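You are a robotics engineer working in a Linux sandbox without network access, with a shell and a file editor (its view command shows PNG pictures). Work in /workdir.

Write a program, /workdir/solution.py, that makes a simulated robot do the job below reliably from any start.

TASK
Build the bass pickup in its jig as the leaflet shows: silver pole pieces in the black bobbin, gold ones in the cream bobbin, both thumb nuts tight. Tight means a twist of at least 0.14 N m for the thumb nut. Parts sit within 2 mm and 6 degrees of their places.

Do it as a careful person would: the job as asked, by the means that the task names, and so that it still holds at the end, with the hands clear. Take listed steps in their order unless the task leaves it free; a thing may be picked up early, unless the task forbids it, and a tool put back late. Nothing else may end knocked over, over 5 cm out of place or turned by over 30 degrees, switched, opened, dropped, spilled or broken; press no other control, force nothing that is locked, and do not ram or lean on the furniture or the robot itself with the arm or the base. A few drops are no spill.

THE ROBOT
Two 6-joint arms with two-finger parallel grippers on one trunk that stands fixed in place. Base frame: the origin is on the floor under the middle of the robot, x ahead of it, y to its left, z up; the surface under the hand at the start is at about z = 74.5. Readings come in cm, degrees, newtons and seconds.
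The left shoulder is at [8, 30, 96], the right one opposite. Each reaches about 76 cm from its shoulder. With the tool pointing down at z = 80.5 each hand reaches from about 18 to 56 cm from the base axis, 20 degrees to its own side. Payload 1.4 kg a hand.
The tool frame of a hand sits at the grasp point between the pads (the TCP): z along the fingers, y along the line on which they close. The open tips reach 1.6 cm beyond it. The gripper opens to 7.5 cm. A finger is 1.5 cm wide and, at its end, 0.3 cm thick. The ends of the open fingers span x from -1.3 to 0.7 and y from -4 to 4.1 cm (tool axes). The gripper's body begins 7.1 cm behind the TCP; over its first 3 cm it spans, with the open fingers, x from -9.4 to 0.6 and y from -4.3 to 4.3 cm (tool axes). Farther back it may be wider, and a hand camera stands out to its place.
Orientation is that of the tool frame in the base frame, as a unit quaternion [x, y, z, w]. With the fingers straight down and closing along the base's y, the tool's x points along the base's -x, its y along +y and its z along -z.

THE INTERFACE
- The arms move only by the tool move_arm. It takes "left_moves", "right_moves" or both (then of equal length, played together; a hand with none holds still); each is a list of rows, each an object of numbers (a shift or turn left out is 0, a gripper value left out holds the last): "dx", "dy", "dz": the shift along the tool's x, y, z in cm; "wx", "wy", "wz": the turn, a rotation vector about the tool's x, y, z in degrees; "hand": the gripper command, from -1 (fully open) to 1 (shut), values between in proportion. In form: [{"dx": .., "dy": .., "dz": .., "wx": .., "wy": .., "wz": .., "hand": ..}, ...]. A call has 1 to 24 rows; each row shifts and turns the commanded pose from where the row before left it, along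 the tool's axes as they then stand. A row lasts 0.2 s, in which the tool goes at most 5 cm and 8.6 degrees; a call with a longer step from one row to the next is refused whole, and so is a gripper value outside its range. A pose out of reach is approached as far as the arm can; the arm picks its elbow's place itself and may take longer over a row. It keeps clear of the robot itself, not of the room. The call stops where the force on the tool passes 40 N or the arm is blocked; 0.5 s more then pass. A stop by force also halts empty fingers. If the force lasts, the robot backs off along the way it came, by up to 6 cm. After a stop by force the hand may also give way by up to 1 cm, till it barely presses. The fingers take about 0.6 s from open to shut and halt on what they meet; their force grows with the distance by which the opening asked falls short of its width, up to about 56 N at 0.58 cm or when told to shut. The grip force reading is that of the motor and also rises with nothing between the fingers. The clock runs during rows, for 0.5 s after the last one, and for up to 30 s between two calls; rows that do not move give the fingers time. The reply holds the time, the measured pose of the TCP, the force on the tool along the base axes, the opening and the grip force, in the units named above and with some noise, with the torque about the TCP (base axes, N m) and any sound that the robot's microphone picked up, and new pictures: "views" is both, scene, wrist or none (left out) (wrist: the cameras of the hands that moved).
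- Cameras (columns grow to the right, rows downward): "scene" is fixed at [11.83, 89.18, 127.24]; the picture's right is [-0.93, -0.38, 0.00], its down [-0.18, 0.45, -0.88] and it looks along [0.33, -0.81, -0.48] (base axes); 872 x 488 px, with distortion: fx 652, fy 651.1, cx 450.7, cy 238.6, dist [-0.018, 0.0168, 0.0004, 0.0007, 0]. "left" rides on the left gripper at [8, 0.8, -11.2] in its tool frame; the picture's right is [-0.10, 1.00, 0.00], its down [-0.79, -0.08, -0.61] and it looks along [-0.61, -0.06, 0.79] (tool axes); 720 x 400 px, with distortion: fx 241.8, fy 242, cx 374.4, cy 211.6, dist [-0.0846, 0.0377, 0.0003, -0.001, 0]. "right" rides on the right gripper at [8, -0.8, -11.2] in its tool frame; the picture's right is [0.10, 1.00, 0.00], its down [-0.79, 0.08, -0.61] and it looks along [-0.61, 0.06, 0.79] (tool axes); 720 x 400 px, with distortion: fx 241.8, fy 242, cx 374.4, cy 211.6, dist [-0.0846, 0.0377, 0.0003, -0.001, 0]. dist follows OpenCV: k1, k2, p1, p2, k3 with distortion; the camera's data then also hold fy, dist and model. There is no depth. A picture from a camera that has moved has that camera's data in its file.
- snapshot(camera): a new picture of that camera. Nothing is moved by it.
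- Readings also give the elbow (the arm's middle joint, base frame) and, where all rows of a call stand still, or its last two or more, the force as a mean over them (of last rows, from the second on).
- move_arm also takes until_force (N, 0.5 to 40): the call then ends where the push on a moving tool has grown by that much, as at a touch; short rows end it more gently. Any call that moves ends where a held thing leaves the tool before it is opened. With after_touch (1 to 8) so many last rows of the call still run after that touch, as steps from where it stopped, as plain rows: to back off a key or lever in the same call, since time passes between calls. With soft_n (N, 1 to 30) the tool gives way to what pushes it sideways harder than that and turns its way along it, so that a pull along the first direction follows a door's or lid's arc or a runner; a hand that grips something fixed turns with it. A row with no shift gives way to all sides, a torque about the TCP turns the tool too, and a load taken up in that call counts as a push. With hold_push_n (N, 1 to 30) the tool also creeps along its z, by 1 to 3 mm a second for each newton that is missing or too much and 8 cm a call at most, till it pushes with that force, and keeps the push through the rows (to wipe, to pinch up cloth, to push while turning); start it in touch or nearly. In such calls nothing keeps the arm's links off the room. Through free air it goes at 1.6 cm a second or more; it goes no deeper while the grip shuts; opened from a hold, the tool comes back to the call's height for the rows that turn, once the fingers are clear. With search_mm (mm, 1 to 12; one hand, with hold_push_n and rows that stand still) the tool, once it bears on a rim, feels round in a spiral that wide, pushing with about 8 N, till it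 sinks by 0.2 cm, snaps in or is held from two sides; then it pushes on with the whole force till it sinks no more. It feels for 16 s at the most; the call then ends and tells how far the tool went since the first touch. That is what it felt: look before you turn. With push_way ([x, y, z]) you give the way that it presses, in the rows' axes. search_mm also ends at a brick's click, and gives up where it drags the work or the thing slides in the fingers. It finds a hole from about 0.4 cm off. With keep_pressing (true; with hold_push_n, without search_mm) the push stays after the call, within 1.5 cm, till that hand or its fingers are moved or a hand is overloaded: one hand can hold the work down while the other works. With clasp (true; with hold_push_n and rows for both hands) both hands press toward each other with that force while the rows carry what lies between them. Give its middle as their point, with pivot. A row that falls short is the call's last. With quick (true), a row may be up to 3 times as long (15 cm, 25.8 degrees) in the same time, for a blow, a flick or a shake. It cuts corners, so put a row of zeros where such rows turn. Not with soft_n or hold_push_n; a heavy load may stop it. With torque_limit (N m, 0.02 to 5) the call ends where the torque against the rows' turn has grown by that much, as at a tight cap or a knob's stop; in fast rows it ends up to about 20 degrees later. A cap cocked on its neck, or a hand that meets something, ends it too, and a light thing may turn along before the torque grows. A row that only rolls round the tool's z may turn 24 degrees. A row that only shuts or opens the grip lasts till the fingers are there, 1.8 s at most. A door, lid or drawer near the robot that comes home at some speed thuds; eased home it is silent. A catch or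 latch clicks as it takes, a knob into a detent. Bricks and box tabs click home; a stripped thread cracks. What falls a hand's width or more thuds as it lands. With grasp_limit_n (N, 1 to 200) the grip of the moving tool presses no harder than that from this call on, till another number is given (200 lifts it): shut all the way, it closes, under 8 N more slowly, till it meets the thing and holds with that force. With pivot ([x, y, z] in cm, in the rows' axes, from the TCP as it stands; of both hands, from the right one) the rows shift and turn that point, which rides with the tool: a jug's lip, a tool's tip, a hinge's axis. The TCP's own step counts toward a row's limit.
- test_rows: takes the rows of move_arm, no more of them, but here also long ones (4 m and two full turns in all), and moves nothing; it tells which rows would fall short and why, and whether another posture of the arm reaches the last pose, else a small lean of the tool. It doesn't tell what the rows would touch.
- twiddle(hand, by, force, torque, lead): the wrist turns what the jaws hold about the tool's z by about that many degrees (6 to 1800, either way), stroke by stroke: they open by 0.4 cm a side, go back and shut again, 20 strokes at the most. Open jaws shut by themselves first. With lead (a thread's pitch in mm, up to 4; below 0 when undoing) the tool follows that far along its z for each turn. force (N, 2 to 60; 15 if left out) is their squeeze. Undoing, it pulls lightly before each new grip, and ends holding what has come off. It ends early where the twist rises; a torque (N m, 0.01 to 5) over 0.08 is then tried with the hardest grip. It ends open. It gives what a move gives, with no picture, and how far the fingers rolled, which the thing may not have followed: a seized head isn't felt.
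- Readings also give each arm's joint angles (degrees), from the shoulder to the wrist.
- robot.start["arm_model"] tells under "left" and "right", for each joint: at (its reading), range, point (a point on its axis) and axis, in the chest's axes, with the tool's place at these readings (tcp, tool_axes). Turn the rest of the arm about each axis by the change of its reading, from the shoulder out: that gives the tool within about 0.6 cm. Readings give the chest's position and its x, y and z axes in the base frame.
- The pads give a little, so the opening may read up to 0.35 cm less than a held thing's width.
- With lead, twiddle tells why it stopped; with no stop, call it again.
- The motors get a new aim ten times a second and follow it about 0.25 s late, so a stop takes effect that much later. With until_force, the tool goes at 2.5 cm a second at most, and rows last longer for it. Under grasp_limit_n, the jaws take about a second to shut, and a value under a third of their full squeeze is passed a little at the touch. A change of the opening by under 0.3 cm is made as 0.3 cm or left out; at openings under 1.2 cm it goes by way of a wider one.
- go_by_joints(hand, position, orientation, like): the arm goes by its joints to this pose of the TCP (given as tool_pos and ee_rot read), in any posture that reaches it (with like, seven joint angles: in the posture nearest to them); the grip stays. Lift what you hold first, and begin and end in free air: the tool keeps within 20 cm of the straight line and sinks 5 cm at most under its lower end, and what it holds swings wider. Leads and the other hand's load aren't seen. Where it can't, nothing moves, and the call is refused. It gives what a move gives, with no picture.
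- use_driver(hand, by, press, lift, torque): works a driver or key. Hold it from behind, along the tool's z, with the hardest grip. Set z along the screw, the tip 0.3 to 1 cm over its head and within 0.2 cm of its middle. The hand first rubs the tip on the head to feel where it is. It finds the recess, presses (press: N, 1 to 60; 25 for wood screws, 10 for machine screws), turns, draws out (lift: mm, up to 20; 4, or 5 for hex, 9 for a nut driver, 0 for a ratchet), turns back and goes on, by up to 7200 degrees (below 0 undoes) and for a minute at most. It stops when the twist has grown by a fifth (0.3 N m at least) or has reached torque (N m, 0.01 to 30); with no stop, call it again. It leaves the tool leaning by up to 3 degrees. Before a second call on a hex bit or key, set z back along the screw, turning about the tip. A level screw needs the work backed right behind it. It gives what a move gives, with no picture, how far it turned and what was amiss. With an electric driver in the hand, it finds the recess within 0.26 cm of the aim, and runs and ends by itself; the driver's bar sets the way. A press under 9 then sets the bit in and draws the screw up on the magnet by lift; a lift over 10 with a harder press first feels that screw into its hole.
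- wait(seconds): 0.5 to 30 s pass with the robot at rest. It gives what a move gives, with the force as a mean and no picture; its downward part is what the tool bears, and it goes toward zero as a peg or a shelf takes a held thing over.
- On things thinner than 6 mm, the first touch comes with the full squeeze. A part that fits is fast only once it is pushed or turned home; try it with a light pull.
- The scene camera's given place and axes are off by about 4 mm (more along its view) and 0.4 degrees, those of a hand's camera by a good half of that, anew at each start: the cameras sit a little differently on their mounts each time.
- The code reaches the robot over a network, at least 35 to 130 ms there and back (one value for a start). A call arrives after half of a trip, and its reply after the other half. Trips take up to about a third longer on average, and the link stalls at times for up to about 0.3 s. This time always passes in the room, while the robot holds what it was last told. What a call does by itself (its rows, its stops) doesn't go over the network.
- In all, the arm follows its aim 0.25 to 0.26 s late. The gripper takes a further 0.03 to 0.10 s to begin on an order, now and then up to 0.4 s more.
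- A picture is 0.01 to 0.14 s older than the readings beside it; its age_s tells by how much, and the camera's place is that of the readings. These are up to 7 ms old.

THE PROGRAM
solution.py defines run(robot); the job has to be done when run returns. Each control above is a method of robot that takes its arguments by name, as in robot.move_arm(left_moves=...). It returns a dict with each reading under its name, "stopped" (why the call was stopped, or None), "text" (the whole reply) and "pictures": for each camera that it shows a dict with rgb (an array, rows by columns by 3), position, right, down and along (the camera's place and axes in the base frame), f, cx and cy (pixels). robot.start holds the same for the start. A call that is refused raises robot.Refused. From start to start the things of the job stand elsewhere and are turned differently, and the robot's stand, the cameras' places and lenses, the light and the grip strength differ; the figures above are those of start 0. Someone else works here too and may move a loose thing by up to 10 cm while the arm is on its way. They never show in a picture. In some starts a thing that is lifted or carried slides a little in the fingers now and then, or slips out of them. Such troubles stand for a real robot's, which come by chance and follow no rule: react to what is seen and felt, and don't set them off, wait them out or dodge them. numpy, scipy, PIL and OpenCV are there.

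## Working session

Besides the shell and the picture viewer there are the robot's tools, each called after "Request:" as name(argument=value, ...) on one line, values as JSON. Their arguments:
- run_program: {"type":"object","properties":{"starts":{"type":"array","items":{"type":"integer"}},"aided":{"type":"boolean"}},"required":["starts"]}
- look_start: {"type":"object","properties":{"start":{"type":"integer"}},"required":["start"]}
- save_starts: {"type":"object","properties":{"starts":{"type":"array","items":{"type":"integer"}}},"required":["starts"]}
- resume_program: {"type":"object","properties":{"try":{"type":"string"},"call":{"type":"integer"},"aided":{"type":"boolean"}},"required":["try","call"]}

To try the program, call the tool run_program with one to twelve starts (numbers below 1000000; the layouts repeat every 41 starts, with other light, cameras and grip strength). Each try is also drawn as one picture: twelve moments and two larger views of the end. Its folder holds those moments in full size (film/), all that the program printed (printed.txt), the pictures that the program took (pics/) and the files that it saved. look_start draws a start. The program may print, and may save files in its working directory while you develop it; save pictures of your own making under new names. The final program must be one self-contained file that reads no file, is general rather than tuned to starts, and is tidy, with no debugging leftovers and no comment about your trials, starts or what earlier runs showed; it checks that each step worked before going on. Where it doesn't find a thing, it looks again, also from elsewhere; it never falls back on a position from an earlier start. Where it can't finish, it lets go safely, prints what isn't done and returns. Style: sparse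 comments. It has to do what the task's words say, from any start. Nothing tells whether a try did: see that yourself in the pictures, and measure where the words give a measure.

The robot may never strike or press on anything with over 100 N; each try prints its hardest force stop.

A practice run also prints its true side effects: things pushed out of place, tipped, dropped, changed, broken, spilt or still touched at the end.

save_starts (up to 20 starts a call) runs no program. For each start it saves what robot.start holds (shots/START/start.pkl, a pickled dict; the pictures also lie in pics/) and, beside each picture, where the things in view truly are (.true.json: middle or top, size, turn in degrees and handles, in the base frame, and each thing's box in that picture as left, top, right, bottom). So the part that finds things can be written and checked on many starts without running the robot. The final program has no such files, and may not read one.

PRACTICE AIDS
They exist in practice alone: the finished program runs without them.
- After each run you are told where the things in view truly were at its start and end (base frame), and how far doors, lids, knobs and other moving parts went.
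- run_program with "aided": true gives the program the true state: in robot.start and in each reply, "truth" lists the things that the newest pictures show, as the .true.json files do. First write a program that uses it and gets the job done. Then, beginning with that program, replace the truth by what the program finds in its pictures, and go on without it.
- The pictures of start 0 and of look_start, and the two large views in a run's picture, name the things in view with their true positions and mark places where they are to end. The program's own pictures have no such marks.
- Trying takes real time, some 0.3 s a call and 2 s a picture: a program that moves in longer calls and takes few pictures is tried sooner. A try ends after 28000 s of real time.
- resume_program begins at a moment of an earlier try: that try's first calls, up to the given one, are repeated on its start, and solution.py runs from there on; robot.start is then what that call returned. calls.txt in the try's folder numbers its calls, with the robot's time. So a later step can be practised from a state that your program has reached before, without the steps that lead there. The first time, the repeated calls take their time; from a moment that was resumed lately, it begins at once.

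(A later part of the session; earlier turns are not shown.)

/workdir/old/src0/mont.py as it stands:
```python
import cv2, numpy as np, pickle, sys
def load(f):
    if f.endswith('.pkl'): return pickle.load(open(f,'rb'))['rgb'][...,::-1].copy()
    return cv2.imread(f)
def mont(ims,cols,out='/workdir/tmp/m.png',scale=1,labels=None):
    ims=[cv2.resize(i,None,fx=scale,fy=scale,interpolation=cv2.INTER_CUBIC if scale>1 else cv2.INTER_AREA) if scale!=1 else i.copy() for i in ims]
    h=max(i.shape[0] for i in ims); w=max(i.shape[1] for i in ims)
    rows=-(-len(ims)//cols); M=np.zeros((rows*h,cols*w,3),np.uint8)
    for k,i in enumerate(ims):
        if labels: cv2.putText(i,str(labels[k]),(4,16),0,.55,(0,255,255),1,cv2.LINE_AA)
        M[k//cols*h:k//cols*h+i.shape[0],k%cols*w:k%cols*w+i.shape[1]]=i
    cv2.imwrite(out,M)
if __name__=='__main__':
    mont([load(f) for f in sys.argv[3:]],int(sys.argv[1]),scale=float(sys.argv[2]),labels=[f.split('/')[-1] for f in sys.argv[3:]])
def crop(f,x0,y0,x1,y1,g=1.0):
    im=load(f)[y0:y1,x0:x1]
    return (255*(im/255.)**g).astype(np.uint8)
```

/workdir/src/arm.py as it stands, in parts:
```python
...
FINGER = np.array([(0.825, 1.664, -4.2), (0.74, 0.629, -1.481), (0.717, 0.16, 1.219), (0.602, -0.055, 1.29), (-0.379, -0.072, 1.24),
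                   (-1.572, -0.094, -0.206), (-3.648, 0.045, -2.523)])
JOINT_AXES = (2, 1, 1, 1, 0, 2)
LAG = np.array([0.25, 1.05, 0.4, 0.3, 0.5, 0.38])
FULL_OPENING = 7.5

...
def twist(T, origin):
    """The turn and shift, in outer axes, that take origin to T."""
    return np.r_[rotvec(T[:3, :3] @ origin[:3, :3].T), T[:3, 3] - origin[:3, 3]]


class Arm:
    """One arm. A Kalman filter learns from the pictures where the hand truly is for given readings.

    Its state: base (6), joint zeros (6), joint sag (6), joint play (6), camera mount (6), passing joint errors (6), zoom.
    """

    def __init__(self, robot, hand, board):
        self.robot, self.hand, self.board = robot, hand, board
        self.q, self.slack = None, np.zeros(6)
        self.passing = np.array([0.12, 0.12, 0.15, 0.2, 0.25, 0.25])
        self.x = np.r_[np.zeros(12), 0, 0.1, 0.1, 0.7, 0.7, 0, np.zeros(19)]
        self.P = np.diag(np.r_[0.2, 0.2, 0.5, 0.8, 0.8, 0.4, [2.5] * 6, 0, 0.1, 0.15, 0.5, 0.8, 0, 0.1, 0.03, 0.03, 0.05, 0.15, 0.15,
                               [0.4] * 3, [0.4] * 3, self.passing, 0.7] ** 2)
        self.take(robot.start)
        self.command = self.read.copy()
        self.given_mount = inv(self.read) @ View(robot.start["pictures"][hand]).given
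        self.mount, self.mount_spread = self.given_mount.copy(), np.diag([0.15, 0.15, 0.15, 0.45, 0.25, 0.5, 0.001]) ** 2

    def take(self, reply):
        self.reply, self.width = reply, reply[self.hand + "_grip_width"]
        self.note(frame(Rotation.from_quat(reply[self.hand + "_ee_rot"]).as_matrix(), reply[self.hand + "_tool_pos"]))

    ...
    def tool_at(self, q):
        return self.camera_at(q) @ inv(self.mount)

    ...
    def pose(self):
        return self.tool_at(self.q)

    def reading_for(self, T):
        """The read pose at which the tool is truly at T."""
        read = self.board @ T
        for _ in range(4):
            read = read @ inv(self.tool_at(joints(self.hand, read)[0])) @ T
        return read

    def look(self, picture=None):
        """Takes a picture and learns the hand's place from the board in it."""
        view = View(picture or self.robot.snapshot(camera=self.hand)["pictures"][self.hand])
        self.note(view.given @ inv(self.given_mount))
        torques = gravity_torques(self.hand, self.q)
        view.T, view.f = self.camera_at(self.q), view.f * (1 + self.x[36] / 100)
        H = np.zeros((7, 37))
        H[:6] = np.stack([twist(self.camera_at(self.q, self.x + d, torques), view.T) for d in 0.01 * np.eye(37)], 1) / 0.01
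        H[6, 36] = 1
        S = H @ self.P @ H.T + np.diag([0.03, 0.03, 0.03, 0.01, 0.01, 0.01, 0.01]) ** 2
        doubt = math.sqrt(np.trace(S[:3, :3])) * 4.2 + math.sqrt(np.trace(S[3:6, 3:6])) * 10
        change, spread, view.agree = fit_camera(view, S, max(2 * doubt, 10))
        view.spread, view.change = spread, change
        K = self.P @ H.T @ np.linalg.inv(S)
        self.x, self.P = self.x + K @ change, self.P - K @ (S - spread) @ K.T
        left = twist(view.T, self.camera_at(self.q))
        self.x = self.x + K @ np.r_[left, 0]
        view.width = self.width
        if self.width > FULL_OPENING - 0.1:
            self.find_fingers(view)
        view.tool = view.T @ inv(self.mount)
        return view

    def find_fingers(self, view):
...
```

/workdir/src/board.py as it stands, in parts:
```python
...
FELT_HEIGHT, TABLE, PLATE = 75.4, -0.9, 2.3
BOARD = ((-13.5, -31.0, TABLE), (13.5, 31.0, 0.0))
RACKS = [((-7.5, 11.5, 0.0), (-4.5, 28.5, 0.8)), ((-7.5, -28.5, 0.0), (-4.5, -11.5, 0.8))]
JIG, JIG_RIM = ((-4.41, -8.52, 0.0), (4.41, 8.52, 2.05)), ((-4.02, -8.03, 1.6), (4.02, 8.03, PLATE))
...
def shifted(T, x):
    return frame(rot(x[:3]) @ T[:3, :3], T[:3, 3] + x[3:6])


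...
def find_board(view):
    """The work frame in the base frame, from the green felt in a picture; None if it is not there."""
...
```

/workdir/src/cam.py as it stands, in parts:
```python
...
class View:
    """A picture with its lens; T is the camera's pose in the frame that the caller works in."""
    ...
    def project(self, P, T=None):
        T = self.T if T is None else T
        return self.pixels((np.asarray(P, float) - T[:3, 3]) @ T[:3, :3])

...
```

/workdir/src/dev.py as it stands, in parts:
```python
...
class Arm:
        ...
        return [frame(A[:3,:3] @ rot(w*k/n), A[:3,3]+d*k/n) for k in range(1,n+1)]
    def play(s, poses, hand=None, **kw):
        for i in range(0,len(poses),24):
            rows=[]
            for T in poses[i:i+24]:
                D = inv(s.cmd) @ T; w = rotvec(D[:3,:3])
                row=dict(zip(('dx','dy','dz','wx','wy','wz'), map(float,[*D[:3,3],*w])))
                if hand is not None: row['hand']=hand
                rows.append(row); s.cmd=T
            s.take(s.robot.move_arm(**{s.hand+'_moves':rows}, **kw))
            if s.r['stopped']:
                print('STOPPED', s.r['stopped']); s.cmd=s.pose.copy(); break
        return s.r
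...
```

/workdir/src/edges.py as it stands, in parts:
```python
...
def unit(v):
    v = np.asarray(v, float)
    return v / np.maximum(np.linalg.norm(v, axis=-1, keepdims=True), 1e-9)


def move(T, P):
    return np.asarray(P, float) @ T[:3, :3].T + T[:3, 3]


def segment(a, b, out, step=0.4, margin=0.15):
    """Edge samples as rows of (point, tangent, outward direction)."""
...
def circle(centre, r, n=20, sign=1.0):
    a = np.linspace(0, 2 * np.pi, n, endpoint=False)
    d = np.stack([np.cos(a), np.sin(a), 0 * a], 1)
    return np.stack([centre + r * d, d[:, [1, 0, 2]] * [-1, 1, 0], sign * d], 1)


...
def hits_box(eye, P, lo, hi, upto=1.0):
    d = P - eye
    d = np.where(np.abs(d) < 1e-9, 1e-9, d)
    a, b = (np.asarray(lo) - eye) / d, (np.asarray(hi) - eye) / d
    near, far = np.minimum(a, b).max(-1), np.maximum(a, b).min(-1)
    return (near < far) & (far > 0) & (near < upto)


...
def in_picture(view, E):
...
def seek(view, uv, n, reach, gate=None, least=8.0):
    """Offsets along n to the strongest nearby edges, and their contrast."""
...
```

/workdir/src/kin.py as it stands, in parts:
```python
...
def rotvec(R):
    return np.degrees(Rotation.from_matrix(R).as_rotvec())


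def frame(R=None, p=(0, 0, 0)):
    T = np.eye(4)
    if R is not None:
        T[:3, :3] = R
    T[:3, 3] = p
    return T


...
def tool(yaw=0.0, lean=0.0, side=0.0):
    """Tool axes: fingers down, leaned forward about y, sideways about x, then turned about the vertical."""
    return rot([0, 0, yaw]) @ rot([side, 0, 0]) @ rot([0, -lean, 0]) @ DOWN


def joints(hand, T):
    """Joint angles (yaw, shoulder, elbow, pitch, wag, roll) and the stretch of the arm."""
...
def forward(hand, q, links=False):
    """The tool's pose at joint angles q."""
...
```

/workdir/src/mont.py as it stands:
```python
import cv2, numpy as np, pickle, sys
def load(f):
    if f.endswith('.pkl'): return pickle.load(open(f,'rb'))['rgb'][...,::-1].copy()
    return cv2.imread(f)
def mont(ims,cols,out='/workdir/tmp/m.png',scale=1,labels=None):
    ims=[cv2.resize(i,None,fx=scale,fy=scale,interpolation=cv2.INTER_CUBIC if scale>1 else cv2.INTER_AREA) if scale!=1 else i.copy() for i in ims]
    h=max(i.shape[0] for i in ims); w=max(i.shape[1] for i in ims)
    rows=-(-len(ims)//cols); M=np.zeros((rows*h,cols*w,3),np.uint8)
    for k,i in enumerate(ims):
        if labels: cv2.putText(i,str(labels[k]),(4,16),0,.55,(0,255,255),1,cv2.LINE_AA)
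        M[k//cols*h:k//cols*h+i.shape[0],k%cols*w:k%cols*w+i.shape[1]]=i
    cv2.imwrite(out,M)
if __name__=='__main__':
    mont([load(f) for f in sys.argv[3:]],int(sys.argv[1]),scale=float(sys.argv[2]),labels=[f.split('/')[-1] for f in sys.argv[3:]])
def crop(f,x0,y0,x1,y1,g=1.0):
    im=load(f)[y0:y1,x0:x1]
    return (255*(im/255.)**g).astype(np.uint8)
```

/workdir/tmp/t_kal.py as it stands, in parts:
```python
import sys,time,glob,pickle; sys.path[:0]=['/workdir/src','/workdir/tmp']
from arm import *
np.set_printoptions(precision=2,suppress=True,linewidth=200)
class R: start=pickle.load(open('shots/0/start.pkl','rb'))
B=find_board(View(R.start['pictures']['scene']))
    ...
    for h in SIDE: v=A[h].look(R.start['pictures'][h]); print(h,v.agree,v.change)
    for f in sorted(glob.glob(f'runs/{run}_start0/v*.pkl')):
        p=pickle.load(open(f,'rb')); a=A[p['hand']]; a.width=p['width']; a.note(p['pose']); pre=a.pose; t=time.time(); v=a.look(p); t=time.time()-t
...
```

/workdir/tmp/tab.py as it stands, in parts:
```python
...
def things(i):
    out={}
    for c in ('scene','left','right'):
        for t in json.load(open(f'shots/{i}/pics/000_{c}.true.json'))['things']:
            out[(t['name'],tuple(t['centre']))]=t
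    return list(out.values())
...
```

```bash
cd /workdir; cat > src/shapes.py <<'E'
from arm import *
from scipy.spatial import ConvexHull


class Prism:
    """An upright prism with a rounded rectangle for its section."""

    def __init__(self, hx, hy, r, z0, z1, step=0.3):
        self.core, self.r, self.z0, self.z1 = np.array([hx - r, hy - r]), r, z0, z1
        P, N, n = [], [], max(2, round(r * 1.57 / min(step, 0.45 * r)))
        corners = self.core * [(1, 1), (-1, 1), (-1, -1), (1, -1), (1, 1)]
        for k in range(4):
            for a in np.pi / 2 * (k + (np.arange(n) + 0.5) / n):
                N.append((math.cos(a), math.sin(a)))
                P.append(corners[k])
            m = round(np.linalg.norm(corners[k + 1] - corners[k]) / step)
            for t in (np.arange(m) + 0.5) / max(m, 1):
                N.append((-math.sin(np.pi / 2 * k), math.cos(np.pi / 2 * k)))
                P.append(corners[k] + t * (corners[k + 1] - corners[k]))
        self.normal = np.c_[N, np.zeros(len(N))]
        self.rim = np.c_[P, np.zeros(len(N))] + r * self.normal
        self.points = np.concatenate([self.rim + [0, 0, z0], self.rim + [0, 0, z1]])

    def across(self, P):
        d = np.abs(P[..., :2]) - self.core
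        return np.linalg.norm(np.maximum(d, 0), axis=-1) + np.minimum(d.max(-1), 0) - self.r

    def distance(self, P):
        a, b = self.across(P), np.maximum(self.z0 - P[..., 2], P[..., 2] - self.z1)
        return np.hypot(np.maximum(a, 0), np.maximum(b, 0)) + np.minimum(np.maximum(a, b), 0)

    def outline(self, eye):
        facing = ((eye - self.rim) * self.normal).sum(1) > 0
        along = self.normal[:, [1, 0, 2]] * [-1, 1, 0]
        out = []
        for z, s in ((self.z0, -1), (self.z1, 1)):
            on = facing != ((eye[2] - z) * s > 0)
            out.append(np.stack([self.rim + [0, 0, z], along, unit(self.normal + [0, 0, s])], 1)[on])
        if self.z1 - self.z0 > 0.5:
            for corner in np.unique(self.core * [(1, 1), (-1, 1), (-1, -1), (1, -1)], axis=0):
                d = eye[:2] - corner
                for s in (1, -1):
                    a = math.atan2(d[1], d[0]) + s * math.acos(self.r / max(np.linalg.norm(d), self.r))
                    n = np.array([math.cos(a), math.sin(a)])
                    if (n * corner >= 0).all():
                        p = corner + self.r * n
                        out.append(segment((*p, self.z0), (*p, self.z1), (*n, 0), 0.2))
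        return np.concatenate(out)

    def hides(self, eye, P):
        d = unit(eye - P)
        dz = np.where(np.abs(d[:, 2]) < 1e-6, 1e-6, d[:, 2])
        t = np.sort(np.clip((np.array([self.z0 + 0.01, self.z1 - 0.01]) - P[:, 2:]) / dz[:, None], 0, 2 * (self.core.max() + self.r) + 1), 1)
        steps = t[:, :1] + (t[:, 1:] - t[:, :1]) * np.linspace(0, 1, 8)
        return (t[:, 1] > t[:, 0]) & (self.across(P[:, None] + steps[..., None] * d[:, None]).min(1) < -0.02)


class Shape:
    def __init__(self, name, solids, holes=(), creases=()):
        self.name, self.solids = name, solids
        self.holes = [(circle(c, r, 12, -1), np.sign(side)) for c, r, side in holes]
        self.creases = [solids[k] for k in creases]
        self.points = np.concatenate([s.points for s in solids])
        self.size = np.ptp(self.points, axis=0)
        self.radius = np.linalg.norm(self.points, axis=1).max()

    def distance(self, P):
        return np.min([s.distance(P) for s in self.solids], 0)

    def edges(self, eye):
        """The edges that an eye at this place sees."""
        E = [s.outline(eye) for s in self.solids] + [h for h, side in self.holes if unit(eye - h[0, 0])[2] * side > 0.25]
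        for s in self.creases:
            facing = ((eye - s.rim) * s.normal).sum(1) > 0
            for z, side in ((s.z0, -1), (s.z1, 1)):
                if unit(eye - [0, 0, z])[2] * side > 0.25:
                    E.append(np.stack([s.rim + [0, 0, z], s.normal[:, [1, 0, 2]] * [-1, 1, 0], s.normal], 1)[facing])
        E = np.concatenate(E)
        if len(self.solids) > 1:
            E = E[~np.any([s.hides(eye, E[:, 0]) for s in self.solids], 0)]
        return E


HOLE_ROW, ROW, STUD = (-2.85, -0.95, 0.95, 2.85), 1.19, 6.05
POLE = Shape("pole", [Prism(0.475, 0.475, 0.475, -1.1, 1.1)], creases=[0])
NUT = Shape("nut", [Prism(1.1, 1.1, 1.1, 0.5, 1.5), Prism(0.5, 0.5, 0.5, -1.3, 0.5), Prism(0.7, 0.7, 0.7, -1.5, -1.3)], creases=[0])
BOBBIN = Shape("bobbin", [Prism(1.1, 4.4, 0.5, 0.5, 0.65), Prism(1.1, 4.4, 0.5, -0.65, -0.5)],
               [((0, y, 0.65 * s), 0.49, s) for y in HOLE_ROW for s in (1, -1)])
COVER = Shape("cover", [Prism(2.675, 4.85, 0.4, -1.0, 1.0), Prism(0.9, 6.9, 0.4, -1.0, -0.8)],
              [((x, y, 1.0), 0.54, 1) for y in HOLE_ROW for x in (ROW, -ROW)] + [((0, y, -0.8), 0.26, 1) for y in (STUD, -STUD)])


def hull_planes(points):
    return np.unique(ConvexHull(points).equations.round(4), axis=0)


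FINGER_SOLID = np.array([(x, y, z) for x, t, z in ((0.65, 0.3, 1.6), (-0.6, 0.3, 1.6), (-1.9, 0.4, 0), (0.7, 1.7, -4.2), (0.7, 2.7, -6.5),
                                                    (-3.9, 0.6, -2.3), (-9.4, 1.5, -5.5), (-9.4, 2.7, -7)) for y in (0, t)])
FINGER_PLANES = hull_planes(np.r_[FINGER, FINGER[3:] + [0, 0.25, 0], [(0.8, 2.8, -6.5), (0.8, 0.3, -6.5), (-9, 0.3, -6.5)]])
BODY_PLANES = hull_planes([(x, y, z) for x in (-9.4, 0.8) for y in (-6.6, 6.6) for z in (-6.0, -10.0)])


def behind(planes, eye, P, grow=0.0):
    """Whether the convex solid lies between the eye and each point."""
    a, b = planes[:, :3] @ eye + planes[:, 3] - grow, P @ planes[:, :3].T + planes[:, 3] - grow
    t = a / np.where(np.abs(a - b) < 1e-9, 1e-9, a - b)
    near, far = np.where(a > b, t, 0).max(1), np.where(a < b, t, 1).min(1)
    return (np.maximum(near, 0) < np.minimum(far, 1)) & ~((a > 0) & (b > 0)).any(1)


def behind_hand(tool_pose, width, eye, P, grow=0.08):
    back = inv(tool_pose)
    eye, P = move(back, eye), move(back, P)
    hidden = behind(BODY_PLANES, eye, P)
    for s in (1, -1):
        hidden |= behind(FINGER_PLANES, eye * [1, s, 1] - [0, width / 2, 0], P * [1, s, 1] - [0, width / 2, 0], grow)
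    return hidden


def visible_edges(shape, T, view, others=()):
    eye = view.T[:3, 3]
    E = shape.edges(move(inv(T), eye))
    W = np.stack([move(T, E[:, 0]), E[:, 1] @ T[:3, :3].T, E[:, 2] @ T[:3, :3].T], 1)
    uv, n, ok = in_picture(view, W)
    for tool_pose, width in view.hands:
        ok &= ~behind_hand(tool_pose, width, eye, W[:, 0])
    for lo, hi in RACKS + [BOARD, JIG]:
        ok &= ~hits_box(eye, W[:, 0] + [0, 0, 0.1], lo, hi)
    for other, at in others:
        back = inv(at)
        for solid in other.solids:
            ok &= ~solid.hides(move(back, eye), move(back, W[:, 0]))
    return E[ok, 0], uv[ok], n[ok]


def fit_part(shape, T, spread, views, reach, others=()):
    """Moves a part's pose onto its edges in the views. Gives the pose, its covariance and the share of edges found.

    The spread is over turns and shifts along the outer axes; reach is how far off the pose may be, in cm.
    """
    prior, x, share = np.linalg.inv(spread), np.zeros(6), 0.0
    H = prior
    for r in [r for r in (1.0, 0.65, 0.42, 0.28, 0.18) if r < 1.25 * reach] + [0.12, 0.1]:
        found, total = [], 0
        for view in views:
            P, uv, n = visible_edges(shape, shifted(T, x), view, others)
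            if len(P):
                pixels = max(1.5, r * view.f[0] / np.linalg.norm(T[:3, 3] - view.T[:3, 3]))
                off, contrast = seek(view, uv, n, pixels, least=5.0)
                on = contrast > 0
                found.append((view, P[on], (uv + off[:, None] * n)[on], n[on], contrast[on] / (contrast[on] + 10), pixels))
                total += len(P)
        if sum(len(f[1]) for f in found) < 6:
            return shifted(T, x), spread, 0.0

        def misses(x):
            at = shifted(T, x)
            return np.concatenate([((view.project(move(at, P)) - q) * n).sum(1) for view, P, q, n, _, _ in found])

        trust = np.concatenate([f[4] for f in found])
        pixels = np.concatenate([np.full(len(f[1]), f[5]) for f in found])
        for scale in (0.6, 0.35, 0.25):
            e = misses(x)
            J = np.stack([misses(x + d) - e for d in 0.002 * np.eye(6)], 1) / 0.002
            w = trust / (1 + (e / (scale * pixels)) ** 2) / np.maximum(1.0, pixels / 2)
            H = J.T @ (J * w[:, None]) + prior
            x = x - np.linalg.solve(H, J.T @ (w * e) + prior @ x)
        share = (trust * np.exp(-(misses(x) / 0.7) ** 2)).sum() / total
    return shifted(T, x), np.linalg.inv(H), share
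E
python - <<'E'
s=open('/workdir/src/arm.py').read()
s=s.replace("        view.width = self.width\n","").replace("        view.tool = view.T @ inv(self.mount)\n","        view.tool = view.T @ inv(self.mount)\n        view.hands = [(view.tool, self.width)]\n")
open('/workdir/src/arm.py','w').write(s)
E
cat > src/dbg.py <<'E'
from shapes import *
from mont import *
np.set_printoptions(precision=2,suppress=True,linewidth=220)
def overlay(view,items,centre,half=3.0,size=240,others=(),g=.7,raw=False):
    """zoomed crop round a world point with the model edges drawn"""
    c=view.project(np.array(centre,float)); r=half*view.f[0]/np.linalg.norm(np.array(centre)-view.T[:3,3]); k=size/(2*r)
    M=np.array([[k,0,size/2-k*c[0]],[0,k,size/2-k*c[1]]])
    im=cv2.warpAffine(view.rgb[...,::-1],M,(size,size),flags=cv2.INTER_CUBIC); im=(255*(im/255.)**g).astype(np.uint8)
    if not raw:
      for shape,T in items:
        for a in visible_edges(shape,T,view,others)[1]:
            p=M@np.r_[a,1]
            if abs(p).max()<2000: cv2.circle(im,tuple(np.int32(p*8)),8,(255,0,255),-1,cv2.LINE_AA,3)
    return im
def ang(T):
    return np.r_[T[:3,3],rotvec(T[:3,:3])]
SH={'wound bobbin':BOBBIN,'pole piece':POLE,'thumb nut':NUT,'bass pickup cover':COVER}
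E
cat > tmp/t_fit.py <<'E'
import sys,time,glob,pickle; sys.path[:0]=['/workdir/src','/workdir/tmp']
from dbg import *; import tab
class R: start=pickle.load(open('shots/0/start.pkl','rb'))
B=find_board(View(R.start['pictures']['scene'])); BT=frame(None,(49.5,10,75.4))
V=[]
for run in ('006','007'):
    A={h:Arm(R,h,B) for h in SIDE}
    for h in SIDE: v=A[h].look(R.start['pictures'][h])
    for f in sorted(glob.glob(f'runs/{run}_start0/v*.pkl')):
        p=pickle.load(open(f,'rb')); a=A[p['hand']]; a.width=p['width']; V.append(a.look(p))
pickle.dump(V,open('tmp/V0.pkl','wb'))
ims=[]
for t in tab.things(0):
    if t['name'] not in SH or t['tilt']: continue
    sh=SH[t['name']]; T=inv(BT)@frame(rot([0,0,t['yaw']-90]),t['centre'])
    vs=[v for v in V if len(visible_edges(sh,T,v)[0])>.8*len(sh.edges(move(inv(T),v.T[:3,3])))]
    vs.sort(key=lambda v:np.linalg.norm(v.T[:3,3]-T[:3,3])); vs=vs[:5]
    if not vs: continue
    T[2,3]=(0 if T[2,3]>sh.size[2]/2-.3 else TABLE)+sh.size[2]/2
    t0=time.time(); F,S,sc=fit_part(sh,T,np.diag([2,2,3,.3,.3,.3])**2,vs,.3); print(t['name'],ang(F)-ang(T),round(sc,2),'%.2fs'%(time.time()-t0))
    for v in vs[:3]:
        G,S,sc=fit_part(sh,T,np.diag([.01,.01,3,.3,.3,.001])**2,[v],.3); print('    ',(ang(G)-ang(F))[[0,1,5]],round(sc,2),round(np.linalg.norm(v.T[:3,3]-T[:3,3])),end='')
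    print()
    for v in vs[:2]: ims.append(overlay(v,[(sh,F)],F[:3,3],sh.radius*1.1+.3,240 ))
mont(ims,6)
E
python tmp/t_fit.py
```

```text
wound bobbin [ 0.02  0.   -0.01 -0.03 -0.75 -0.47] 0.53 0.06s
     [-0.02  0.   -0.09] 0.6 14     [-0.   -0.    0.02] 0.48 15     [0.01 0.01 0.04] 0.49 15
pole piece [ 0.01 -0.01 -0.09 -1.16 -0.17 -0.  ] 0.4 0.04s
     [-0.06 -0.07  0.  ] 0.37 19     [-0.08  0.06  0.  ] 0.43 19     [-0.05 -0.06  0.  ] 0.41 20
pole piece [-0.02  0.07  0.02 -0.72 -0.48 -0.  ] 0.59 0.02s
     [ 0.09 -0.    0.  ] 0.59 28     [-0.01 -0.08  0.  ] 0.62 41     [-0.02 -0.1   0.  ] 0.62 48
pole piece [-0.02  0.   -0.09  2.35 -0.52  0.01] 0.42 0.04s
     [-0.11 -0.04 -0.01] 0.41 25     [-0.09 -0.14 -0.01] 0.48 27     [ 0.04  0.01 -0.01] 0.41 28
pole piece [ 0.02 -0.01 -0.12 -0.88 -0.2  -0.  ] 0.41 0.04s
     [-0.17 -0.    0.  ] 0.39 13     [-0.12  0.15  0.  ] 0.49 17     [-0.03  0.13  0.  ] 0.39 17
wound bobbin [ 0.02  0.01  0.01 -0.47  2.78  0.  ] 0.66 0.06s
     [ 0.02 -0.01  0.19] 0.6 15     [ 0.02 -0.    0.28] 0.56 16     [0.01 0.01 0.13] 0.63 19
pole piece [-0.01  0.02 -0.03  0.25 -0.05 -0.  ] 0.55 0.02s
     [ 0.03 -0.01 -0.  ] 0.59 27     [-0.02 -0.07  0.  ] 0.59 40
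pole piece [ 0.02  0.05  0.05  0.64  0.29 -0.  ] 0.57 0.04s
     [-0.02  0.05  0.  ] 0.61 19     [-0.01  0.05  0.  ] 0.66 20     [-0.01  0.08  0.  ] 0.63 22
pole piece [ 0.01  0.   -0.11  0.14 -0.39 -0.  ] 0.48 0.04s
     [-0.02 -0.1   0.  ] 0.36 16     [0.   0.11 0.  ] 0.44 18     [-0.05 -0.12  0.  ] 0.54 21
pole piece [ 0.    0.02  0.05  0.06  0.56 -0.  ] 0.51 0.04s
     [ 0.06 -0.02  0.  ] 0.34 16     [-0.05 -0.01  0.  ] 0.6 27     [-0.07  0.07  0.  ] 0.61 27
bass pickup cover [-0.04  0.05  0.08 -0.22 -0.03  0.41] 0.45 0.07s
     [ 0.14 -0.01 -0.2 ] 0.47 15     [0.06 0.4  0.19] 0.44 16     [ 0.09  0.04 -0.15] 0.51 19
```

View /workdir/tmp/m.png

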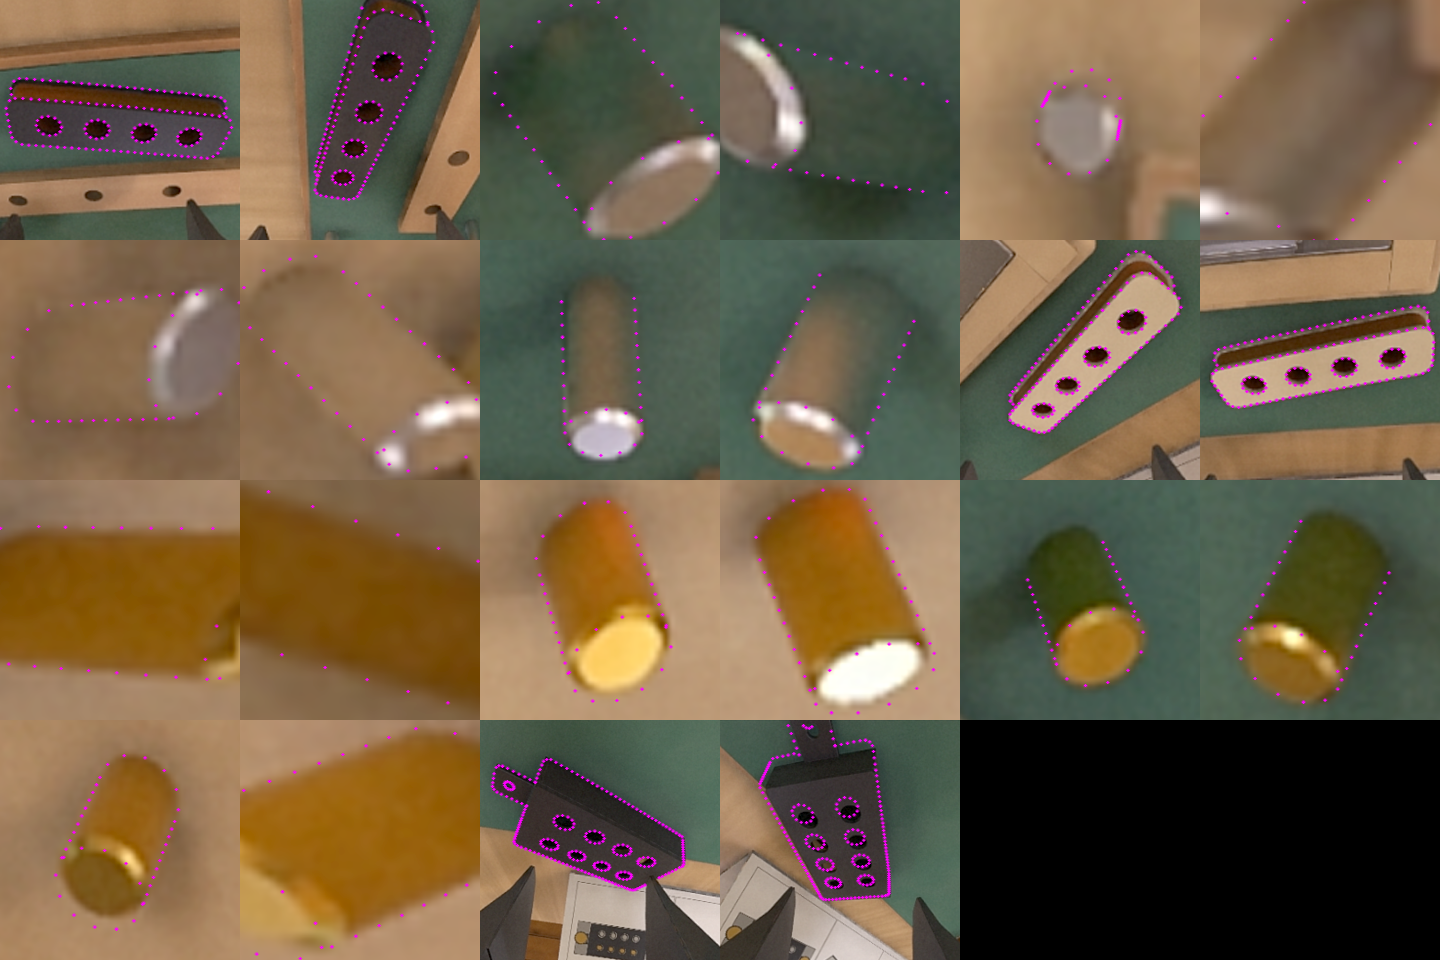

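```bash
cd /workdir; python - <<'E'
s=open('/workdir/src/arm.py').read()
s=s.replace("LAG = np.array([0.25, 1.05, 0.4, 0.3, 0.5, 0.38])\n","SMALLEST_STEP = np.array([0.03, 0.04, 0.06, 0.08, 0.1, 0.3])\n")
s=s.replace("        self.command = self.read.copy()\n","        self.command, self.lag, self.droop = None, np.array([0.25, 1.05, 0.5, 0.4, 0.5, 0.38]), np.zeros(6)\n")
s+='''
    def resync(self):
        self.take(self.robot.go_by_joints(hand=self.hand, position=self.read[:3, 3].tolist(),
                                          orientation=Rotation.from_matrix(self.read[:3, :3]).as_quat().tolist()))
        self.command = self.target = None

    def play(self, commands, grip=None, **options):
        """Sends commanded poses (base frame) as rows. Gives the reason if the call was stopped."""
        rows, last = [], self.command
        for T in commands:
            d = twist(T, last)
            n = max(1, math.ceil(max(np.linalg.norm(d[:3]) / 8.3, np.linalg.norm(d[3:]) / 4.8)))
            for k in range(n):
                step = inv(shifted(last, d * k / n)) @ shifted(last, d * (k + 1) / n)
                rows.append(dict(zip(("dx", "dy", "dz", "wx", "wy", "wz"), np.r_[step[:3, 3], rotvec(step[:3, :3])].tolist())))
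            last = T
        if grip is not None:
            rows[0]["hand"] = float(np.clip(1 - 2 * grip / FULL_OPENING, -1, 1))
        for k in range(0, len(rows), 24):
            self.take(self.robot.move_arm(**{self.hand + "_moves": rows[k:k + 24]}, **options))
            if self.reply["stopped"]:
                stopped = self.reply["stopped"]
                self.sync()
                return stopped
        self.command = last
        return None

    def sync(self):
        """Makes the commanded pose known again."""
        self.command = self.read
        self.take(self.robot.go_by_joints(hand=self.hand, position=self.read[:3, 3].tolist(),
                                          orientation=Rotation.from_matrix(self.read[:3, :3]).as_quat().tolist()))

    def follow(self, path, free=True, **options):
        """Leads the joints through the readings in path, each commanded ahead by what its friction holds it back."""
        lead = np.clip((joints(self.hand, self.command)[0] - self.q - self.droop) / self.lag, -1, 1)
        lead = np.where(np.abs(path[-1] - self.q) < SMALLEST_STEP, 0, lead)
        commands, last, start = [], self.q, self.q
        for q in path:
            lead, last = np.clip(lead + (q - last) / SMALLEST_STEP * 2 * (np.abs(np.array(path) - start).max(0) > SMALLEST_STEP), -1, 1), q
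            commands.append(forward(self.hand, q + lead * self.lag + self.droop))
        stopped = self.play(commands, **options)
        if free and not stopped:
            short = np.clip(last - self.q, -0.5, 0.5) * (np.abs(lead) > 0.99) * (np.abs(self.q - start) > 0.3)
            self.lag = np.clip(self.lag + 0.15 * short * lead, 0.1, 2.0)
            self.droop = self.droop + 0.15 * short
        return stopped

    def joints_for(self, T):
        return joints(self.hand, self.reading_for(T))[0]

    def line(self, T, step=1.5, **options):
        start = self.pose
        d = twist(T, start)
        n = max(1, math.ceil(max(np.linalg.norm(d[:3]) / (4 * step), np.linalg.norm(d[3:]) / step)))
        return self.follow([self.joints_for(shifted(start, d * k / n)) for k in range(1, n + 1)], **options)

    def nudge(self, shift, point=(0, 0, 0), **options):
        """Shifts a point of the tool by a little, with as few joints as will do."""
        here = move(self.pose, point)
        J = np.stack([move(self.tool_at(self.q + np.eye(6)[j] * 0.1), point) - here for j in (0, 1, 3)], 1) / 0.1
        q = self.q.copy()
        q[[0, 1, 3]] += np.linalg.solve(J, shift)
        return self.follow([q], **options)

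    def settle(self, goal, point=(0, 0, 0), tolerance=(0.04, 0.04, 0.15), tries=6):
        for _ in range(tries):
            miss = goal - move(self.pose, point)
            if (np.abs(miss) < tolerance).all():
                return True
            miss[2] *= abs(miss[2]) > tolerance[2]
            self.nudge(miss, point)
        return False

    def grip(self, width, force=200):
        return self.play([self.command], width, grasp_limit_n=force)
'''
s=s[:s.index("    def resync")]+s[s.index("    def play"):]
open('/workdir/src/arm.py','w').write(s)
E
cat > src/xp.py <<'E'
import sys,pickle,time
from dbg import *
class X:
    """aided experiments: state is pickled so that a resumed run can go on"""
    def __init__(s,robot,state=None):
        s.robot=robot; s.out=sys.stdout; sys.stdout=open('log.txt','w',buffering=1); s.n=0; s.calls=0
        for name in ('move_arm','snapshot','go_by_joints','twiddle','wait'):
            def wrap(f):
                def g(**kw):
                    r=f(**kw); s.calls+=1; s.last=r
                    if r.get('truth'): s.truth=r['truth']
                    return r
                return g
            setattr(s,name,wrap(getattr(robot,name)))
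        s.start=robot.start
        if state:
            d=pickle.load(open(state,'rb')); s.B,s.BT,s.A,s.calls,s.keep=d
            for a in s.A.values(): a.robot=s
        else:
            s.truth=robot.start['truth']; s.B=find_board(View(robot.start['pictures']['scene'])); s.keep={}
            b=[t for t in s.truth if t['name']=='pickup baseplate'][0]; s.BT=frame(rot([0,0,b['yaw']+90]),(*b['centre'][:2],75.4))
            s.A={h:Arm(s,h,s.B) for h in SIDE}
            for h,a in s.A.items(): a.look(robot.start['pictures'][h]); a.sync()
    def save(s,name):
        for a in s.A.values(): a.robot=None
        pickle.dump((s.B,s.BT,s.A,s.calls,s.keep),open(name+'.state','wb')); print('STATE',name,'call',s.calls)
        for a in s.A.values(): a.robot=s
    def true(s,name,near):
        L=[t for t in s.truth if t['name']==name]
        if not L: return None,None,None
        t=min(L,key=lambda t:np.linalg.norm(move(inv(s.BT),t['centre'])-near))
        return move(inv(s.BT),t['centre']),t['yaw']-90-rotvec(s.BT[:3,:3])[2],t['tilt']
    def look(s,a,tag=''):
        v=a.look(); v.tag=tag; v.truth=s.truth; v.q=a.q; v.slack=a.slack; v.hand=a.hand; img=v.img; v.img=None
        pickle.dump(v,open(f'v{s.n:03d}.view','wb')); v.img=img; print(f'  v{s.n:03d}',tag,v.agree,v.change[:6]*[1,1,1,10,10,10]); s.n+=1
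        return v
    def travel(s,a,T,z=14):
        P=a.pose.copy(); P[2,3]=max(P[2,3],z); Q=T.copy(); Q[2,3]=max(Q[2,3],z)
        qs=[a.q]+[a.joints_for(K) for K in (P,Q,T)]; path=[]
        for u,w in zip(qs,qs[1:]):
            n=max(1,math.ceil(np.abs(w-u).max()/7),math.ceil(np.linalg.norm(forward(a.hand,u)[:3,3]-forward(a.hand,w)[:3,3])/3.5)); path+=[u+(w-u)*k/n for k in range(1,n+1)]
        r=a.follow(path+[path[-1]])
        if r: print('STOP',r)
    def show(s,a,tag=''):
        print(tag,'t',a.reply['time_s'],'tcp',a.pose[:3,3],'cmd-read',a.command[:3,3]-a.read[:3,3],'F',a.reply[a.hand+'_ft_force'],'w',a.width,a.reply[a.hand+'_grip_force'],[l for l in a.reply['text'].split('\n') if 'sound' in l or 'heard' in l])
def up(T,dz): return frame(None,(0,0,dz))@T
def loadv(f):
    v=pickle.load(open(f,'rb')); v.img=cv2.GaussianBlur(v.rgb.astype(np.float32),(0,0),.6); return v
def feas(hand,B,T,m=4):
    q,d=joints(hand,B@T); return d<50.8 and abs(q[3])<88-m and abs(q[5])<118-m and abs(q[4])<85 and q[1]<115 and q[2]<170
E
cat > tmp/p.py <<'E'
import sys; sys.path[:0]=['/workdir/src','/workdir/tmp']
from xp import *
B=frame(None,(49.5,10,75.4))
for name,p,y0 in (('black',(-10.9,20,2),-11),('cream',(7.8,4.7,2),9),('seatb',(-1.19,0,4),0),('seatc',(1.19,0,4),0),('cover',(11.2,-18.7,3),-25)):
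  for h in SIDE:
    for yaw in (90,-90): print(name,h,yaw,[l for l in range(-45,50,5) if feas(h,B,frame(tool(y0+yaw,l),p))])
E
python tmp/p.py; sed -n 1,200p runs/012_start0/calls.txt | head -5
```

```text
black left 90 [-45, -40, -35, -30, -25, -20, -15, -10, -5, 0, 5, 10, 15, 20, 25, 30, 35, 40, 45]
black left -90 [-45, -40, -35, -30, -25, -20, -15, -10, -5, 0, 5, 10, 15, 20, 25, 30]
black right 90 []
black right -90 []
cream left 90 [-45, -40, -35, -30, -25, -20, -15, -10, -5, 0]
cream left -90 [20, 25, 30, 35, 40, 45]
cream right 90 []
cream right -90 []
seatb left 90 [-45, -40, -35, -30, -25, -20, -15, -10, -5, 0, 5]
seatb left -90 [-15, -10, -5, 0, 5, 10, 15, 20, 25, 30, 35, 40, 45]
seatb right 90 [35, 40, 45]
seatb right -90 []
seatc left 90 [-45, -40, -35, -30, -25, -20, -15, -10, -5, 0, 5, 10]
seatc left -90 [-5, 0, 5, 10, 15, 20, 25, 30, 35, 40, 45]
seatc right 90 [40, 45]
seatc right -90 []
cover left 90 []
cover left -90 []
cover right 90 [35, 40, 45]
cover right -90 []
1 2.6 s move_arm
2 5.0 s move_arm
3 7.4 s move_arm
4 9.8 s move_arm
5 12.2 s move_arm
```

```bash
cd /workdir; cat > solution.py <<'E'
import sys
sys.path.insert(0,'/workdir/src')
from xp import *
def run(robot):
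    x=X(robot); a=x.A['left']
    x.travel(a,frame(tool(20,10),(-5,12,16))); x.look(a,'survey')
    p,yaw,_=x.true('wound bobbin',(-11,20,0)); T=frame(rot([0,0,yaw]),(*p[:2],.65))
    G=frame(tool(90,-10),(0,0,1.3))
    x.travel(a,up(T@G,4)); a.grip(4.0); v=x.look(a,'hover'); T,S,sc=fit_part(BOBBIN,T,np.diag([.01,.01,3,.3,.3,.001])**2,[v],.3); print(ang(T),sc)
    a.line(up(T@G,1.2)); x.look(a,'low'); print(twist(a.pose,T@G)); a.settle(up(T@G,1.0)[:3,3],tolerance=(.1,.1,.3)); a.line(T@G,.5); x.show(a,'down'); print(twist(a.pose,T@G))
    a.grip(0,15); x.show(a,'grip'); v=x.look(a,'gripped'); T2,S,sc=fit_part(BOBBIN,T,np.diag([2,2,3,.3,.3,.03])**2,[v],.3); H=inv(v.tool)@T2; print('held',ang(inv(H)),sc,ang(T2))
    a.line(up(a.pose,5)); x.show(a,'lift'); v=x.look(a,'lifted'); T2,S,sc=fit_part(BOBBIN,v.tool@H,np.diag([2,2,2,.2,.2,.2])**2,[v],.3); H=inv(v.tool)@T2; print('held',ang(inv(H)),sc)
    seat=frame(None,(-ROW,0,PLATE+.65))
    x.travel(a,up(seat,2.5)@inv(H),10); v=x.look(a,'over'); T2,S,sc=fit_part(BOBBIN,v.tool@H,np.diag([2,2,2,.2,.2,.2])**2,[v],.3); print(ang(T2),sc,x.true('wound bobbin',seat[:3,3])); H=inv(v.tool)@T2
    x.keep['H']=H; x.save('over')
    for dx,dy in ((0,0),(.1,0),(.2,0),(-.15,0),(0,.15),(0,-.25),(0,0)):
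        goal=frame(None,(dx,dy,0))@seat
        a.line(up(goal,.9)@inv(H)); ok=a.settle(up(goal,.7)[:3,3],H[:3,3]); print('== try',dx,dy,ok,ang(a.pose@H))
        for dz in (.1,-.5,-1.2):
            a.line(up(goal,dz)@inv(H),.3,free=False); x.show(a,dz); print('   read',ang(a.pose@H))
        v=x.look(a,'pressed'); T2,S,sc=fit_part(BOBBIN,v.tool@H,np.diag([2,2,2,.2,.2,.2])**2,[v],.3); print('   seen',ang(T2),sc,x.true('wound bobbin',seat[:3,3]),'H',ang(inv(T2)@v.tool))
    a.line(seat@inv(H),.3,free=False); a.grip(3.2); a.line(up(a.pose,3)); v=x.look(a,'released'); print(x.true('wound bobbin',seat[:3,3])); x.save('black')
    sys.stdout=x.out
E
```

```text
(no output)
```

Request:
run_program(starts=[0], aided=true)

```text
start 0: the program ran to its end; ended at 90 s after 94 calls; force stops 0; side effects: none; picture: runs/013_start0/film.png
truly, at the start (base frame, cm): wound bobbin middle [38.6, 30.0, 76.0], turned 79.0 degrees; pole piece middle [47.1, 21.5, 76.5], turned -180.0 degrees; pole piece middle [35.7, -21.8, 75.6], turned 71.0 degrees; pole piece middle [48.8, 47.9, 75.6], turned 6.0 degrees; pole piece middle [37.8, 20.1, 76.5], turned 158.0 degrees; wound bobbin middle [57.3, 14.7, 76.0], turned 99.0 degrees; pole piece middle [28.6, -11.8, 75.6], turned -88.0 degrees; pole piece middle [30.2, 2.8, 75.6], turned -21.0 degrees; pole piece middle [42.8, 3.8, 76.5], turned 109.0 degrees; pole piece middle [29.2, 14.9, 75.6], turned -11.0 degrees; bass pickup cover middle [60.7, -8.7, 76.4], turned -115.0 degrees; thumb nut middle [48.6, -15.4, 76.4], turned -23.0 degrees; thumb nut middle [46.4, -0.1, 76.5], turned 63.0 degrees; pickup baseplate middle [49.5, 10.0, 78.2], turned -90.0 degrees; pickup kit board middle [49.5, 10.0,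 76.1], turned -90.0 degrees; yellow band t-shirt middle [51.2, 60.8, 78.0], its own corners (two of the hem, then the upper outer ends) [[55.4, 63.4, 74.6], [51.5, 59.7, 74.6], [39.9, 63.5, 74.6], [48.2, 64.4, 74.6]], the middle of its top edge [48.1, 62.9, 80.3], 16% lying open
truly, at the end (base frame, cm): wound bobbin middle [48.3, 9.8, 78.7], turned 90.0 degrees; pole piece middle [47.1, 21.5, 76.5], turned -180.0 degrees; pole piece middle [35.7, -21.8, 75.6], turned 71.0 degrees; pole piece middle [48.8, 47.9, 75.6], turned 6.0 degrees; pole piece middle [37.8, 20.1, 76.5], turned 158.0 degrees; wound bobbin middle [57.3, 14.7, 76.0], turned 99.0 degrees; pole piece middle [28.6, -11.8, 75.6], turned -88.0 degrees; pole piece middle [30.2, 2.8, 75.6], turned -21.0 degrees; pole piece middle [42.8, 3.8, 76.5], turned 109.0 degrees; pole piece middle [29.2, 14.9, 75.6], turned -11.0 degrees; bass pickup cover middle [60.7, -8.7, 76.4], turned -115.0 degrees; thumb nut middle [48.6, -15.4, 76.4], turned -23.0 degrees; thumb nut middle [46.6, -0.1, 76.4], turned 27.0 degrees; pickup baseplate middle [49.5, 10.0, 78.2], turned -90.0 degrees; pickup kit board middle [49.5, 10.0, 76.1], turned -90.0 degrees; pickup leaflet middle [78.0, 10.0, 87.8], turned -90.0 degrees
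```

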